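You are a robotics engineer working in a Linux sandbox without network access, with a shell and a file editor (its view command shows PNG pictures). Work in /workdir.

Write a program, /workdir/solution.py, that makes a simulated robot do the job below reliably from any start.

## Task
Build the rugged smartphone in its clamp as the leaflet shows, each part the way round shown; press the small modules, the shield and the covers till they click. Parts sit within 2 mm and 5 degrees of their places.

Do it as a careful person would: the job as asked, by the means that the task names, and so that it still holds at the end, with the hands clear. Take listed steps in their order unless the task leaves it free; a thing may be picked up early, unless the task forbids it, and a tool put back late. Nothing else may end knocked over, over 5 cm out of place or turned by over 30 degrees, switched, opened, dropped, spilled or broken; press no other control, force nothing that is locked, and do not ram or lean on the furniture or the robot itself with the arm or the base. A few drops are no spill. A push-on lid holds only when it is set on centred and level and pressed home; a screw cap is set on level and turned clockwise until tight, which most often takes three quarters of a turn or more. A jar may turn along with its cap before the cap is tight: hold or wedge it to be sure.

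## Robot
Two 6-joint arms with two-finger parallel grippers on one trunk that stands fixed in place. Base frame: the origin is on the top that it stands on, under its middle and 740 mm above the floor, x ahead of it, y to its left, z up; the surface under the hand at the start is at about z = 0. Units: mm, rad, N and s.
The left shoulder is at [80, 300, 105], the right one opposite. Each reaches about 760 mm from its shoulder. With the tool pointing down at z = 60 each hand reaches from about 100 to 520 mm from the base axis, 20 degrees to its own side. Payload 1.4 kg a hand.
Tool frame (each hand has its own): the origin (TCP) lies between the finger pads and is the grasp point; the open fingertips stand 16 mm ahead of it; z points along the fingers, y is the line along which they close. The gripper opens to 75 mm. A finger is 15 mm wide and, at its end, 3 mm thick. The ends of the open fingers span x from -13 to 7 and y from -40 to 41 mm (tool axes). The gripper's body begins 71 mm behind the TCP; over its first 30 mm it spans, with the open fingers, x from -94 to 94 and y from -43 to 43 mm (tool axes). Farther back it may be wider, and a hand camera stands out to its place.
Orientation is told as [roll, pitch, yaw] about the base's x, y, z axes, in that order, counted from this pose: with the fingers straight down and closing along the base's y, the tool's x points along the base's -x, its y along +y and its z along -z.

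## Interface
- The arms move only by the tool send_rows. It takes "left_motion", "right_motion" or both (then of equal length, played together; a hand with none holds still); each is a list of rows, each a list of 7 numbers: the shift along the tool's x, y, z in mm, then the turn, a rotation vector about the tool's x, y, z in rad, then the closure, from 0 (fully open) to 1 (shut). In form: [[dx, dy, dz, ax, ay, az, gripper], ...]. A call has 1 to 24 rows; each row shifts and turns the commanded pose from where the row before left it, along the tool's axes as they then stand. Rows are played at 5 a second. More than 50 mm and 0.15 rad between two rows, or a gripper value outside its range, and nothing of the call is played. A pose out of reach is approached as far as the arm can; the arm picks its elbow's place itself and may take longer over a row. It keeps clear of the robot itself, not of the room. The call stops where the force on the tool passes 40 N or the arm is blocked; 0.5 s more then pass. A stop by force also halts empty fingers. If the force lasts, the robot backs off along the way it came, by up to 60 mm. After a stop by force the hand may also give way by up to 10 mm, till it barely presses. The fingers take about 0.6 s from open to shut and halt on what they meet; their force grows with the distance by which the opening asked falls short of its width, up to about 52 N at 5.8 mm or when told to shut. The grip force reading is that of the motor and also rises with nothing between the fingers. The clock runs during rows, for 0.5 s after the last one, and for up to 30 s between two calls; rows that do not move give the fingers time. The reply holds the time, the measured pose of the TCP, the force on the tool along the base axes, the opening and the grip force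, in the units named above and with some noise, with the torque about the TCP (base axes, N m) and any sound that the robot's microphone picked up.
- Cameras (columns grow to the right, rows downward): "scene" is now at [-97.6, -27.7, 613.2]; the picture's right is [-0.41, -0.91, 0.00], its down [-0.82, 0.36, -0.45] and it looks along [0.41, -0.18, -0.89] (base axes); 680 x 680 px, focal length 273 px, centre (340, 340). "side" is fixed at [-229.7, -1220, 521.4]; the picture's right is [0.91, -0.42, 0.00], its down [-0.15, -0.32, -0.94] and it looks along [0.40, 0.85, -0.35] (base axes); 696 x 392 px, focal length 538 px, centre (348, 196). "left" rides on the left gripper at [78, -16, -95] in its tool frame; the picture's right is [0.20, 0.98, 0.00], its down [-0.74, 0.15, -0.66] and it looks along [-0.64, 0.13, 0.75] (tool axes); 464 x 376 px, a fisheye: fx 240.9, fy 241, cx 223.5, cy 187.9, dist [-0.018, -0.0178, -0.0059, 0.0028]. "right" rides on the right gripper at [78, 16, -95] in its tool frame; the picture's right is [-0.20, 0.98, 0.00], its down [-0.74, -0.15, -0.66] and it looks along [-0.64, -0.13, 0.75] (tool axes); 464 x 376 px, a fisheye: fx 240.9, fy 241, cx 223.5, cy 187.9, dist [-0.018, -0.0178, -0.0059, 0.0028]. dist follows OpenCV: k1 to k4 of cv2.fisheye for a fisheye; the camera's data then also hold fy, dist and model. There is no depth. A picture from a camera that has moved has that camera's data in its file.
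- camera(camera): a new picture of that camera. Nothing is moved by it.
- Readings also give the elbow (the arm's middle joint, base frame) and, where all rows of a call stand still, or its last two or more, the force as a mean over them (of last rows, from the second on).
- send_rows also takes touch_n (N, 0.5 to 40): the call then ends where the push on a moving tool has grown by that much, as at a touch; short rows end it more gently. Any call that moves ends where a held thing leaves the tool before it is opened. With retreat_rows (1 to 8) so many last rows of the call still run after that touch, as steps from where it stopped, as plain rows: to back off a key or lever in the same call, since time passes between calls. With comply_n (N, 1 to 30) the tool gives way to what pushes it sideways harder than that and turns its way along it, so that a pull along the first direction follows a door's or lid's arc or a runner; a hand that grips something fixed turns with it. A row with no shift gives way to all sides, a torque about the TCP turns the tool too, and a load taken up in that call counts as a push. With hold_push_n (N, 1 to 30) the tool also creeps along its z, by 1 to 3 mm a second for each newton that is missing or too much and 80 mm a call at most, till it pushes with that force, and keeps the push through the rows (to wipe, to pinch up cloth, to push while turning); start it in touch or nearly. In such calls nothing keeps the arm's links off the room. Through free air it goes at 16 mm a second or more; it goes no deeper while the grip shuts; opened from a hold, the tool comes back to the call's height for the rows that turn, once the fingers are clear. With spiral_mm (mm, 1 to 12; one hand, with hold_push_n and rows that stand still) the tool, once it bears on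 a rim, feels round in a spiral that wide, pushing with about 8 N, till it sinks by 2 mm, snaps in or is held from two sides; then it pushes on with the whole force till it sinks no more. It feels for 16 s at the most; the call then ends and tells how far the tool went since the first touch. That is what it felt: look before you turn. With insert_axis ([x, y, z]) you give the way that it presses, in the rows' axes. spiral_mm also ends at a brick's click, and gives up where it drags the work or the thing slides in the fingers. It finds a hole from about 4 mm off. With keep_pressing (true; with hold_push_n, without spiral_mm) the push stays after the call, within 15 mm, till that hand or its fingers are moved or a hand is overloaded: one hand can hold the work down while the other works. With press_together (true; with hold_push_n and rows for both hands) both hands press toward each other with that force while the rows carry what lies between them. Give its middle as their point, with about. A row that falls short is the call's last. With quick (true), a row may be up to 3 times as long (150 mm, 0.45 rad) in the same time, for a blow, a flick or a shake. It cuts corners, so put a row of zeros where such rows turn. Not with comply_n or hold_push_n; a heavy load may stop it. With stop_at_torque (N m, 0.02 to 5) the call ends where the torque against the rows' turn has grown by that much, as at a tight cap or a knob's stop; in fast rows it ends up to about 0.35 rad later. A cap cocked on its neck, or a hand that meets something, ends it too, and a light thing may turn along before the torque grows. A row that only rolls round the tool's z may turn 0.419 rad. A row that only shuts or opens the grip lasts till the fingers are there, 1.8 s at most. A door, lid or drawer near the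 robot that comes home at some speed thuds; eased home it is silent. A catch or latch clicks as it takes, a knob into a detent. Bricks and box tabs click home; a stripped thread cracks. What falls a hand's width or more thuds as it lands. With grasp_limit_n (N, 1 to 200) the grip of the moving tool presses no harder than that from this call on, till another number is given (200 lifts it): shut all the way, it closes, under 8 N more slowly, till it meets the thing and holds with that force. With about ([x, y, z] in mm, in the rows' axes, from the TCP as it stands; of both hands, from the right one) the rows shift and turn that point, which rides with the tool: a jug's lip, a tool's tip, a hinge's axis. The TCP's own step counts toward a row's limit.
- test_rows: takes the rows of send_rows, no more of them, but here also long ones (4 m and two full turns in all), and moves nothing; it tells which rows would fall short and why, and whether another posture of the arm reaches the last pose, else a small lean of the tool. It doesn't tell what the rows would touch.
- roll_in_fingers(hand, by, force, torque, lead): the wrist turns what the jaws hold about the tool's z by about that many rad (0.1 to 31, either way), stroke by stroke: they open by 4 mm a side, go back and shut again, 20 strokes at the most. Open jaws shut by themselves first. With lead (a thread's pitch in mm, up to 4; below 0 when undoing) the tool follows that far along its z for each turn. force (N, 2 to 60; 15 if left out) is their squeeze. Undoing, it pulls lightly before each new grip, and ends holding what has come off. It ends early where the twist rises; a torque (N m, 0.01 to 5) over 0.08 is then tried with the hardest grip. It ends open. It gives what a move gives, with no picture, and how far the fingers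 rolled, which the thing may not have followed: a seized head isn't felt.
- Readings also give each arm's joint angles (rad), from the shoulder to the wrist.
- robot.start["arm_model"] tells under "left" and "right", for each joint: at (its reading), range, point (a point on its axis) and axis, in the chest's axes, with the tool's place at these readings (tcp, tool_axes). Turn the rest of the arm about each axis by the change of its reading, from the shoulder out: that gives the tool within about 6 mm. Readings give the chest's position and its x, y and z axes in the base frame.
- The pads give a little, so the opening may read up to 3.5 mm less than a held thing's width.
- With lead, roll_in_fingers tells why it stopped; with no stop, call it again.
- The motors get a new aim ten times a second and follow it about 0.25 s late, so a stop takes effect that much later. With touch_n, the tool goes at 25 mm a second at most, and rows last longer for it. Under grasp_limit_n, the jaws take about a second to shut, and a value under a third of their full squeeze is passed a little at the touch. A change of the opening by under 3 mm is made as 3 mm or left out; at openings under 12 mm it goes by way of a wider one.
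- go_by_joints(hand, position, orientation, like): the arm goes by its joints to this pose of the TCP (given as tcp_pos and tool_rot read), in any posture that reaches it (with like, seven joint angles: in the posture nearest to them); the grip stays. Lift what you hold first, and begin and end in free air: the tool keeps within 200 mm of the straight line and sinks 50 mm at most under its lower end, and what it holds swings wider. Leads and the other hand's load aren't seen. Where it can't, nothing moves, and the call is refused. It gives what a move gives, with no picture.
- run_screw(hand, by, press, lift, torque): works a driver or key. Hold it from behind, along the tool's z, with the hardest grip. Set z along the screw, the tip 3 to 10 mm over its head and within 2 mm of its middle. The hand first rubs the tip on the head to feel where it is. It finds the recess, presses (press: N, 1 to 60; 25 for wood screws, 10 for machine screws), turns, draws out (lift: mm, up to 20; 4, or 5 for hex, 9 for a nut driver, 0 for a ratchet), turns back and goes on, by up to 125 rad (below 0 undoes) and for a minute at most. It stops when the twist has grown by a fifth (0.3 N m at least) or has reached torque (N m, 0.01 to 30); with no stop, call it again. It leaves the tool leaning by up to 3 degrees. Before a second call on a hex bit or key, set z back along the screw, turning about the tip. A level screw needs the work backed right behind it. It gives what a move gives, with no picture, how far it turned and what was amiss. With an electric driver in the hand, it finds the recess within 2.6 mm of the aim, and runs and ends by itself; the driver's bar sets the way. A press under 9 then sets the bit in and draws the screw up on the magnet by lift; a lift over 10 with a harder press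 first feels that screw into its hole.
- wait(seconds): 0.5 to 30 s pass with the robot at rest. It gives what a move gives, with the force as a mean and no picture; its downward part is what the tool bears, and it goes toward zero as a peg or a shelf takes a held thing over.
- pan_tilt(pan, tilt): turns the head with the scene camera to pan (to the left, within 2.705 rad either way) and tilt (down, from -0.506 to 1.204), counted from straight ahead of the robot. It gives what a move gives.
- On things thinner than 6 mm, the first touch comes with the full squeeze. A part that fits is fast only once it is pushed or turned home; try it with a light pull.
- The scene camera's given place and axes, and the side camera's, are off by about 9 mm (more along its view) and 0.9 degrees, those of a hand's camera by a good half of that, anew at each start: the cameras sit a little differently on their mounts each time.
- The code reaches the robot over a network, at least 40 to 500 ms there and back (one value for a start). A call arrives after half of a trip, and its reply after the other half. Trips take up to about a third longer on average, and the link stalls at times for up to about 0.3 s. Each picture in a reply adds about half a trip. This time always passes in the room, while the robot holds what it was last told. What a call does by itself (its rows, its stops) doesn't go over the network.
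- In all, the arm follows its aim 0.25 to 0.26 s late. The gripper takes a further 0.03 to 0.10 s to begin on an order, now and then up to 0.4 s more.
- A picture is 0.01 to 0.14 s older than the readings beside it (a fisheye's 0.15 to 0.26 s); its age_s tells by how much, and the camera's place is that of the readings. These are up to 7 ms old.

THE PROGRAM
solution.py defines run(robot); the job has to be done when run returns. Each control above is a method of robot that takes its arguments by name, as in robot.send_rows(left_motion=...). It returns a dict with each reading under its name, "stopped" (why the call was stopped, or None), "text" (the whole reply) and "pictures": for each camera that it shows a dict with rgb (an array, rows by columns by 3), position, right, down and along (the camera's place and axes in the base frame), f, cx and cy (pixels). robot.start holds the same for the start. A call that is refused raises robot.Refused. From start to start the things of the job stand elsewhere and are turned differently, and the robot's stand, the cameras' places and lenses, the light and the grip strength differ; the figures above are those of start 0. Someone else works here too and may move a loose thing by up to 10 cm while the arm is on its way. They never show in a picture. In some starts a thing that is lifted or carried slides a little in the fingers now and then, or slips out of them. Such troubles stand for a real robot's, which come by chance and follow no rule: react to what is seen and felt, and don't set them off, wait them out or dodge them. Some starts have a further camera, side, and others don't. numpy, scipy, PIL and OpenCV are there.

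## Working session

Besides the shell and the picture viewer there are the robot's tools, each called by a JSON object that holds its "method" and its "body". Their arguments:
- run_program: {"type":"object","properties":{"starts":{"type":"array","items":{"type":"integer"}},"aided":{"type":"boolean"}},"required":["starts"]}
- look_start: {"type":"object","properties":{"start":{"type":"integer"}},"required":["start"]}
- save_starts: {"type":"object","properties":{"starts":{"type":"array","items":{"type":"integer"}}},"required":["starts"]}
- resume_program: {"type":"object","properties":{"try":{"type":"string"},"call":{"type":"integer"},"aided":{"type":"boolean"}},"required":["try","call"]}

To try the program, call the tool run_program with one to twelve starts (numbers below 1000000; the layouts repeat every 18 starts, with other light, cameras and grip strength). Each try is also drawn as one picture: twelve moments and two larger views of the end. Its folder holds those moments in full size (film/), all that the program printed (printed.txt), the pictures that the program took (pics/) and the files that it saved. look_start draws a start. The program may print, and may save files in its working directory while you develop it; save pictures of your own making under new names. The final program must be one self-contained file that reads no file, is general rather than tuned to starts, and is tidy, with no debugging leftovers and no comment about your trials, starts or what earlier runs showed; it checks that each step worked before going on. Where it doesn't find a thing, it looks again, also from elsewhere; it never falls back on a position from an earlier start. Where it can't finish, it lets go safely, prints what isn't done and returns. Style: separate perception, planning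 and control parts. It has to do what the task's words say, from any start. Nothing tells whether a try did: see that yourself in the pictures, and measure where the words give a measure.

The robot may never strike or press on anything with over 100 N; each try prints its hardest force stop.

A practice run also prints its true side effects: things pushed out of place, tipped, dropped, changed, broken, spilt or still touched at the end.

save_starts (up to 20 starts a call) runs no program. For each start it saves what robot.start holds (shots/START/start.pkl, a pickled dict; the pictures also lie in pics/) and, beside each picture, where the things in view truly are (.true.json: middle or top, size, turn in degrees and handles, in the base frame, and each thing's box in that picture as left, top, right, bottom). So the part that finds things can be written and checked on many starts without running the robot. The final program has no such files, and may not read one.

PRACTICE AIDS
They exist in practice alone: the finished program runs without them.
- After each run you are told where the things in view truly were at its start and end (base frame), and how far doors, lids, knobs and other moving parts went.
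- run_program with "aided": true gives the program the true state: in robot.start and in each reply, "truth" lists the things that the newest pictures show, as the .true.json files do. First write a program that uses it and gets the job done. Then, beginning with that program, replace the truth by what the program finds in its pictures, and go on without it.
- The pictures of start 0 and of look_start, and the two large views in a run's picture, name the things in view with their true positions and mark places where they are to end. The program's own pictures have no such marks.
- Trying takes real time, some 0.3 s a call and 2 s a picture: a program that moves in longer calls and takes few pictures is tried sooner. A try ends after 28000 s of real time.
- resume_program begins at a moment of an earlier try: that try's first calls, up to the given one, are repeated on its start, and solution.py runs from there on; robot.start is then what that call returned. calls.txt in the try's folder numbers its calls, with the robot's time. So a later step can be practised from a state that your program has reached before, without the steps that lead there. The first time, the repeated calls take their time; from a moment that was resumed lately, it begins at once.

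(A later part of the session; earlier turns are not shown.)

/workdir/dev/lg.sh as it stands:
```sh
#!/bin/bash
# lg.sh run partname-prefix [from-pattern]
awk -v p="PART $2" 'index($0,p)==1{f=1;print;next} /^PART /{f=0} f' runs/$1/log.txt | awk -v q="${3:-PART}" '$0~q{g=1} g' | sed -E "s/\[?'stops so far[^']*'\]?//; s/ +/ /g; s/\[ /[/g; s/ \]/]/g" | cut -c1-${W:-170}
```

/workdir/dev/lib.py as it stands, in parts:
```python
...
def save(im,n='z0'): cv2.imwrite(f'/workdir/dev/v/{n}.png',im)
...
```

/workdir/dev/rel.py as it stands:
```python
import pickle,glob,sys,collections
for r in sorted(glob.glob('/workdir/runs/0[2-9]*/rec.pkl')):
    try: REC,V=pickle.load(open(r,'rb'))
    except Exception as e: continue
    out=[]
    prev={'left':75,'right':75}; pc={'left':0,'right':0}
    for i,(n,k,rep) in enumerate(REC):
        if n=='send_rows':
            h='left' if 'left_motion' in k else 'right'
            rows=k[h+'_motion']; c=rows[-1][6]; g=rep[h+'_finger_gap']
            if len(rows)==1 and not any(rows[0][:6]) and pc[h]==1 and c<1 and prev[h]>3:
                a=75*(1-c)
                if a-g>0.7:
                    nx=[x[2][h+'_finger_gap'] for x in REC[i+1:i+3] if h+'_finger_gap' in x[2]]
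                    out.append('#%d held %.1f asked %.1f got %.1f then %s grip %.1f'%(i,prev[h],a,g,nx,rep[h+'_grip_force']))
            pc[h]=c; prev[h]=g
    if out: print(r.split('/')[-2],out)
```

{"method": "run_program", "body": {"starts": [2019,2021,2020,2023], "aided": true}}

```text
start 2019: the program ran to its end; ended at 1428 s after 950 calls; force stops 0; side effects: none; picture: runs/055_start2019/film.png
truly, at the start (base frame, mm): green main board middle [514.0, 317.0, 4.0], turned 96.0 degrees; silver battery middle [192.0, 316.0, 5.0], turned 25.0 degrees; large black camera middle [171.0, 51.0, 4.0], turned -134.0 degrees; gold camera middle [279.0, 176.0, 4.0], turned 75.0 degrees; small teal camera middle [347.0, 210.0, 4.0], turned -114.0 degrees; white earpiece middle [443.0, -44.0, 4.0], turned -134.0 degrees; loudspeaker middle [487.0, -295.0, 4.0], turned -160.0 degrees; blue charging module middle [465.0, 123.0, 4.0], turned 169.0 degrees; yellow card reader middle [452.0, -7.0, 3.0], turned -104.0 degrees; silver buzzer middle [465.0, -89.0, 3.0], turned 179.0 degrees; red headphone jack middle [293.0, 306.0, 4.0], turned 41.0 degrees; black camera cover middle [311.0, -327.0, 7.0], turned 62.0 degrees; grey speaker cover middle [192.0, -179.0, 7.0], turned -36.0 degrees; orange battery door middle [381.0, -176.0, 7.0], turned -24.0 degrees; copper shield middle [363.0, 266.0, 3.0], turned -39.0 degrees; leaflet middle [615.0, 31.0, 133.0], turned -89.0 degrees
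truly, at the end (base frame, mm): green main board middle [375.0, 93.0, 22.0], turned -90.0 degrees; silver battery middle [375.0, 47.0, 23.0], turned -90.0 degrees; large black camera middle [398.0, 118.0, 23.0], turned 90.0 degrees; gold camera middle [378.0, 118.0, 23.0], turned 0.0 degrees; small teal camera middle [362.0, 118.0, 23.0], turned -180.0 degrees; white earpiece middle [347.0, 118.0, 22.0], turned -90.0 degrees; loudspeaker middle [395.0, -6.0, 22.0], turned 90.0 degrees; blue charging module middle [368.0, -20.0, 22.0], turned 88.0 degrees; yellow card reader middle [370.0, 4.0, 21.0], turned 180.0 degrees; silver buzzer middle [349.0, 3.0, 21.0], turned -90.0 degrees; red headphone jack middle [348.0, -19.0, 22.0], turned -90.0 degrees; black camera cover middle [375.0, 104.0, 28.0], turned -90.0 degrees; grey speaker cover middle [375.0, -7.0, 28.0], turned -90.0 degrees; orange battery door middle [375.0, 47.0, 28.0], turned 90.0 degrees; copper shield middle [368.0, 93.0, 24.0], turned -91.0 degrees
Setback: no good grip on the green main board.
Setback: the orange battery door did not go in.
The phone is built.
calls 951 pics 223 cpu 251

start 2021: the program ran to its end; ended at 1159 s after 818 calls; force stops 0; side effects: none; picture: runs/055_start2021/film.png
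truly, at the start (base frame, mm): green main board middle [282.0, 366.0, 4.0], turned 103.0 degrees; silver battery middle [337.0, 502.0, 5.0], turned -130.0 degrees; large black camera middle [127.0, 163.0, 4.0], turned 102.0 degrees; gold camera middle [167.0, 192.0, 4.0], turned 34.0 degrees; small teal camera middle [429.0, 232.0, 4.0], turned 173.0 degrees; white earpiece middle [218.0, 154.0, 4.0], turned -131.0 degrees; loudspeaker middle [206.0, -215.0, 4.0], turned 161.0 degrees; blue charging module middle [153.0, -214.0, 4.0], turned 69.0 degrees; yellow card reader middle [198.0, -162.0, 3.0], turned 98.0 degrees; silver buzzer middle [251.0, 136.0, 3.0], turned -176.0 degrees; red headphone jack middle [375.0, 261.0, 4.0], turned -44.0 degrees; black camera cover middle [313.0, -147.0, 7.0], turned -74.0 degrees; grey speaker cover middle [64.0, 108.0, 7.0], turned 0.0 degrees; orange battery door middle [223.0, -48.0, 7.0], turned 165.0 degrees; copper shield middle [388.0, 67.0, 3.0], turned 10.0 degrees; leaflet middle [562.0, 24.0, 133.0], turned -91.0 degrees
truly, at the end (base frame, mm): green main board middle [325.0, 143.0, 22.0], turned -90.0 degrees; silver battery middle [325.0, 97.0, 23.0], turned -90.0 degrees; large black camera middle [348.0, 168.0, 23.0], turned 0.0 degrees; gold camera middle [328.0, 168.0, 23.0], turned 0.0 degrees; white earpiece middle [298.0, 168.0, 22.0], turned -90.0 degrees; loudspeaker middle [345.0, 44.0, 22.0], turned 90.0 degrees; blue charging module middle [318.0, 30.0, 22.0], turned 90.0 degrees; yellow card reader middle [320.0, 54.0, 21.0], turned 0.0 degrees; silver buzzer middle [299.0, 53.0, 22.0], turned 90.0 degrees; red headphone jack middle [298.0, 31.0, 22.0], turned -90.0 degrees; black camera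 cover middle [325.0, 154.0, 28.0], turned -90.0 degrees; grey speaker cover middle [325.0, 43.0, 28.0], turned -90.0 degrees; orange battery door middle [325.0, 97.0, 28.0], turned -90.0 degrees; copper shield middle [318.0, 143.0, 24.0], turned -90.0 degrees
Setback: the black camera cover did not go in.
The phone is built.
calls 819 pics 220 cpu 223

start 2020: the program ran to its end; ended at 1568 s after 1069 calls; force stops 0; side effects: none; picture: runs/055_start2020/film.png
truly, at the start (base frame, mm): green main board middle [253.0, 162.0, 4.0], turned 46.0 degrees; silver battery middle [376.0, 225.0, 5.0], turned 105.0 degrees; large black camera middle [225.0, 97.0, 4.0], turned -171.0 degrees; gold camera middle [482.0, 27.0, 4.0], turned 28.0 degrees; small teal camera middle [224.0, 316.0, 4.0], turned 154.0 degrees; white earpiece middle [467.0, 163.0, 4.0], turned -58.0 degrees; loudspeaker middle [390.0, -232.0, 4.0], turned 153.0 degrees; blue charging module middle [415.0, -187.0, 4.0], turned -98.0 degrees; yellow card reader middle [502.0, -212.0, 3.0], turned 102.0 degrees; silver buzzer middle [275.0, -25.0, 3.0], turned -161.0 degrees; red headphone jack middle [364.0, 163.0, 4.0], turned 131.0 degrees; black camera cover middle [484.0, -318.0, 7.0], turned -151.0 degrees; grey speaker cover middle [236.0, -320.0, 7.0], turned -54.0 degrees; orange battery door middle [202.0, -198.0, 7.0], turned -25.0 degrees; copper shield middle [339.0, 112.0, 3.0], turned -89.0 degrees; leaflet middle [607.0, 26.0, 133.0], turned -90.0 degrees
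truly, at the end (base frame, mm): green main board middle [375.0, -7.0, 22.0], turned -90.0 degrees; silver battery middle [375.0, -53.0, 23.0], turned -90.0 degrees; large black camera middle [398.0, 18.0, 23.0], turned 180.0 degrees; gold camera middle [378.0, 18.0, 23.0], turned 89.0 degrees; small teal camera middle [362.0, 18.0, 23.0], turned 0.0 degrees; white earpiece middle [347.0, 18.0, 22.0], turned -90.0 degrees; loudspeaker middle [395.0, -106.0, 22.0], turned 91.0 degrees; blue charging module middle [368.0, -120.0, 22.0], turned 90.0 degrees; yellow card reader middle [370.0, -96.0, 21.0], turned -179.0 degrees; silver buzzer middle [349.0, -97.0, 21.0], turned -90.0 degrees; red headphone jack middle [348.0, -119.0, 22.0], turned -90.0 degrees; black camera cover middle [375.0, 4.0, 28.0], turned -90.0 degrees; grey speaker cover middle [375.0, -107.0, 28.0], turned -90.0 degrees; orange battery door middle [375.0, -53.0, 28.0], turned -90.0 degrees; copper shield middle [368.0, -7.0, 24.0], turned -90.0 degrees
Setback: the green main board did not go in.
Setback: the blue charging module did not go in.
Setback: the orange battery door did not go in.
The phone is built.
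calls 1070 pics 247 cpu 259

start 2023: the program ran to its end; ended at 1101 s after 707 calls; force stops 0; side effects: none; picture: runs/055_start2023/film.png
truly, at the start (base frame, mm): green main board middle [223.0, -198.0, 4.0], turned -106.0 degrees; silver battery middle [97.0, -51.0, 5.0], turned -173.0 degrees; large black camera middle [275.0, 36.0, 4.0], turned -110.0 degrees; gold camera middle [353.0, 112.0, 4.0], turned 3.0 degrees; small teal camera middle [426.0, -57.0, 4.0], turned -7.0 degrees; loudspeaker middle [239.0, -510.0, 4.0], turned 81.0 degrees; blue charging module middle [399.0, -258.0, 4.0], turned 22.0 degrees; yellow card reader middle [300.0, -535.0, 3.0], turned -68.0 degrees; silver buzzer middle [350.0, 1.0, 3.0], turned 96.0 degrees; red headphone jack middle [159.0, -327.0, 4.0], turned -45.0 degrees; black camera cover middle [412.0, -486.0, 7.0], turned -109.0 degrees; grey speaker cover middle [91.0, -465.0, 7.0], turned 27.0 degrees; orange battery door middle [390.0, -670.0, 7.0], turned 140.0 degrees; copper shield middle [189.0, -39.0, 3.0], turned -64.0 degrees; leaflet middle [574.0, -200.0, 133.0], turned -90.0 degrees
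truly, at the end (base frame, mm): green main board middle [325.0, -157.0, 22.0], turned -90.0 degrees; silver battery middle [325.0, -203.0, 23.0], turned -90.0 degrees; large black camera middle [348.0, -132.0, 23.0], turned 1.0 degrees; gold camera middle [328.0, -132.0, 23.0], turned -89.0 degrees; small teal camera middle [312.0, -132.0, 23.0], turned -90.0 degrees; white earpiece middle [297.0, -132.0, 22.0], turned 90.0 degrees; loudspeaker middle [345.0, -256.0, 22.0], turned 90.0 degrees; blue charging module middle [318.0, -270.0, 22.0], turned -90.0 degrees; yellow card reader middle [320.0, -246.0, 21.0], turned 0.0 degrees; red headphone jack middle [298.0, -269.0, 22.0], turned -91.0 degrees; black camera cover middle [325.0, -146.0, 28.0], turned -90.0 degrees; grey speaker cover middle [325.0, -257.0, 28.0], turned -90.0 degrees; orange battery door middle [325.0, -203.0, 28.0], turned 90.0 degrees; copper shield middle [318.0, -157.0, 24.0], turned -90.0 degrees; leaflet middle [574.0, -200.0, 133.0], turned -90.0 degrees
The phone is built.
calls 708 pics 181 cpu 174
```

```bash
cd /workdir && cat dev/mont.py; awk '{print $4,$5,$6,$7,$8}' runs/051_start2020/calls.txt | sort | uniq -c; ls runs/051_start2020/pics | wc -l; ls runs/051_start2020/pics/*.png | tail -90 | xargs -n1 basename | tr '\n' ' '; cat runs/051_start2020/pics/$(ls runs/051_start2020/pics | grep json | tail -1)
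```

```text
import glob,sys
from PIL import Image,ImageDraw
run,a,b,out=sys.argv[1],int(sys.argv[2]),int(sys.argv[3]),sys.argv[4]
n=lambda f:int(f.split('/')[-1].split('_')[0])
fs=[f for f in sorted(glob.glob(f'/workdir/runs/{run}/pics/*_[lr]*.png'),key=n) if a<=n(f)<=b]
print(len(fs),n(fs[0]),n(fs[-1]))
fs=fs[:40]
W=Image.new('RGB',(8*225,((len(fs)+7)//8)*195))
for i,f in enumerate(fs):
    im=Image.open(f).convert('RGB').crop((150,85,300,215)).resize((225,195),Image.LANCZOS)
    ImageDraw.Draw(im).text((2,2),f.split('/')[-1][:-4],fill='red'); W.paste(im,((i%8)*225,(i//8)*195))
W.save(f'/workdir/pics/{out}.png')
    203 camera    
     31 go_by_joints    
    552 send_rows    
      5 test_rows    
414
485_right.png 487_right.png 489_right.png 496_right.png 500_right.png 502_right.png 507_right.png 514_right.png 516_right.png 520_right.png 522_right.png 524_right.png 526_right.png 531_right.png 536_right.png 540_left.png 542_left.png 547_left.png 556_left.png 559_left.png 565_left.png 568_left.png 570_left.png 577_left.png 589_left.png 592_left.png 597_left.png 600_left.png 602_left.png 605_left.png 610_left.png 612_left.png 614_left.png 623_left.png 629_right.png 631_right.png 634_right.png 639_right.png 641_right.png 644_right.png 647_right.png 650_right.png 664_right.png 667_right.png 671_right.png 673_right.png 678_right.png 680_right.png 682_right.png 684_right.png 687_right.png 690_right.png 695_right.png 704_right.png 708_right.png 710_right.png 713_right.png 716_right.png 718_right.png 720_right.png 725_right.png 727_right.png 731_right.png 738_right.png 742_right.png 744_right.png 749_right.png 751_right.png 753_right.png 755_right.png 761_right.png 765_right.png 770_right.png 785_right.png 788_right.png 791_right.png 796_right.png 798_right.png 800_right.png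 808_right.png 813_right.png 815_right.png 817_right.png 819_right.png 821_right.png 824_right.png 826_right.png 828_right.png 835_right.png 844_right.png {"position": [354.7, -140.2, 158.8], "right": [-0.9612, 0.2743, 0.0284], "down": [0.2249, 0.7198, 0.6569], "along": [0.1597, 0.6377, -0.7535], "f": 240.9, "cx": 223.5, "cy": 187.9, "fy": 241.0, "dist": [-0.018, -0.0178, -0.0059, 0.0028], "model": "fisheye", "age_s": 0.175}
```

```bash
cd /workdir && for r in runs/055*; do echo == $r; W=190 dev/lg.sh $(basename $r) "green main" | grep -E "MOVE|grip|SETBACK|final|misfit|post|pre " ; done; python dev/rel.py | tail -4
```

```text
== runs/055_start2019
MOVE green main board (left y 0) 0.00 place
SETBACK no good grip on the green main board
MOVE green main board (left y 0) 0.00 place
grip green main board [0.02 -0.21 -0.65] -1.00
pre [-0.03 -0.13 5.39 0.11 -0.08 0.11]
post [-0.57 0.17 0.15 -0.75 -0.03 0.21] -0.45
misfit green main board 0.68 0.15 0.76 TRUE [375.0, 93.0] yaw -90.0 tilt 0 z [18.0, 25.0]
final [-0.43 0.09 0.34 -0.26 0.47 0.11]
misfit green main board 0.49 0.34 0.54 TRUE [375.0, 93.0] yaw -90.0 tilt 0 z [18.0, 25.0]
== runs/055_start2020
MOVE green main board (left y 0) -0.12 place
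grip green main board [0.77 -0.28 -0.55] -1.10
pre [0.15 0.53 5.32 0.15 0.01 0.03]
post [0.61 2.1 0.68 2.25 -0.44 0.1] 0.66
misfit green main board 2.15 0.68 2.30 TRUE [377.0, -7.0] yaw -90.0 tilt 2 z [18.0, 28.0]
pre [0.14 0.05 4.27 -0.11 -0.04 -0.19]
post [0.28 1.75 0.98 3.25 -0.32 0.01] 0.28
misfit green main board 1.80 0.98 3.29 TRUE [377.0, -7.0] yaw -90.0 tilt 2 z [18.0, 28.0]
pre [0.53 0.11 5.17 0.03 -0.01 -0.2]
post [1.87 -0.44 2.89 0.33 -15.53 0.11] 1.90
misfit green main board 2.40 2.89 15.61 TRUE [375.0, -8.0] yaw -90.0 tilt 5 z [18.0, 28.0]
SETBACK the green main board did not go in
MOVE green main board (right y 2) -0.12 place
grip green main board [-0.5 -0.45 -0.31] -1.10
pre [0.51 -0.13 5.21 0.03 0.05 -0.15]
post [-0.88 1.42 -0.09 1.14 0.72 -0.16] -0.79
misfit green main board 1.46 -0.09 1.35 TRUE [376.0, -7.0] yaw -90.0 tilt 2 z [18.0, 27.0]
pre [-0.32 -0.02 4.01 0.09 0.23 0.02]
post [-1.11 0.56 -1.1 0.14 1.31 -0.35] -0.92
misfit green main board 1.30 -1.10 1.33 TRUE [375.0, -7.0] yaw -90.0 tilt 0 z [18.0, 25.0]
final [-0.67 0.45 -0.9 0.49 0.15 -0.2]
misfit green main board 0.78 -0.90 0.52 TRUE [375.0, -7.0] yaw -90.0 tilt 0 z [18.0, 25.0]
== runs/055_start2021
MOVE green main board (left y 0) 0.00 place
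grip green main board [-0.04 -0.31 -1.32] -1.10
grip green main board [0.54 -0.35 0.1] -1.10
pre [0.08 0.25 3.7 -0. -0.03 -0.01]
post [-0.14 0.27 -0.69 0.4 0.43 0.1] -0.08
misfit green main board 0.30 -0.69 0.59 TRUE [325.0, 143.0] yaw -90.0 tilt 0 z [18.0, 25.0]
final [-0.16 0.12 -0.43 0.29 0.55 -0.04]
misfit green main board 0.18 -0.43 0.63 TRUE [325.0, 143.0] yaw -90.0 tilt 0 z [18.0, 25.0]
== runs/055_start2023
MOVE green main board (right x 1) 0.00 place
grip green main board [-0.14 1. -0.22] -1.20
pre [-0.25 0.69 4.44 -0.05 -0.12 0.17]
post [-0.08 -0.01 -0.44 0.22 0.07 0.11] -0.02
misfit green main board 0.14 -0.44 0.23 TRUE [325.0, -157.0] yaw -90.0 tilt 0 z [18.0, 25.0]
final [0.15 -0.09 -0.37 0.71 -1.53 0.07]
misfit green main board 0.19 -0.37 1.70 TRUE [325.0, -157.0] yaw -90.0 tilt 0 z [18.0, 25.0]
032_start63 ['#395 held 29.8 asked 38.9 got 34.5 then [38.9, 35.9] grip 0.0']
032_start66 ['#663 held 63.3 asked 67.4 got 66.3 then [66.3] grip 0.2']
032_start71 ['#589 held 63.7 asked 67.8 got 66.5 then [67.5] grip 0.0']
050_start1017 ['#418 held 29.9 asked 38.3 got 34.2 then [37.8] grip 0.0']
```

```bash
cd /workdir && cat > dev/montf.py <<'E'
import glob,sys
from PIL import Image,ImageDraw
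run,a,b,out=sys.argv[1],int(sys.argv[2]),int(sys.argv[3]),sys.argv[4]
n=lambda f:int(f.split('/')[-1].split('_')[0])
fs=[f for f in sorted(glob.glob(f'/workdir/runs/{run}/pics/*_[lr]*.png'),key=n) if a<=n(f)<=b]
print(len(fs),n(fs[0]),n(fs[-1]))
fs=fs[:30]
W=Image.new('RGB',(6*290,((len(fs)+5)//6)*235))
for i,f in enumerate(fs):
    im=Image.open(f).convert('RGB').resize((290,235),Image.LANCZOS)
    ImageDraw.Draw(im).text((2,2),f.split('/')[-1][:-4],fill='red'); W.paste(im,((i%6)*290,(i//6)*235))
W.save(f'/workdir/pics/{out}.png')
E
python dev/montf.py 051_start2020 536 650 m1
```

```text
28 536 650
```

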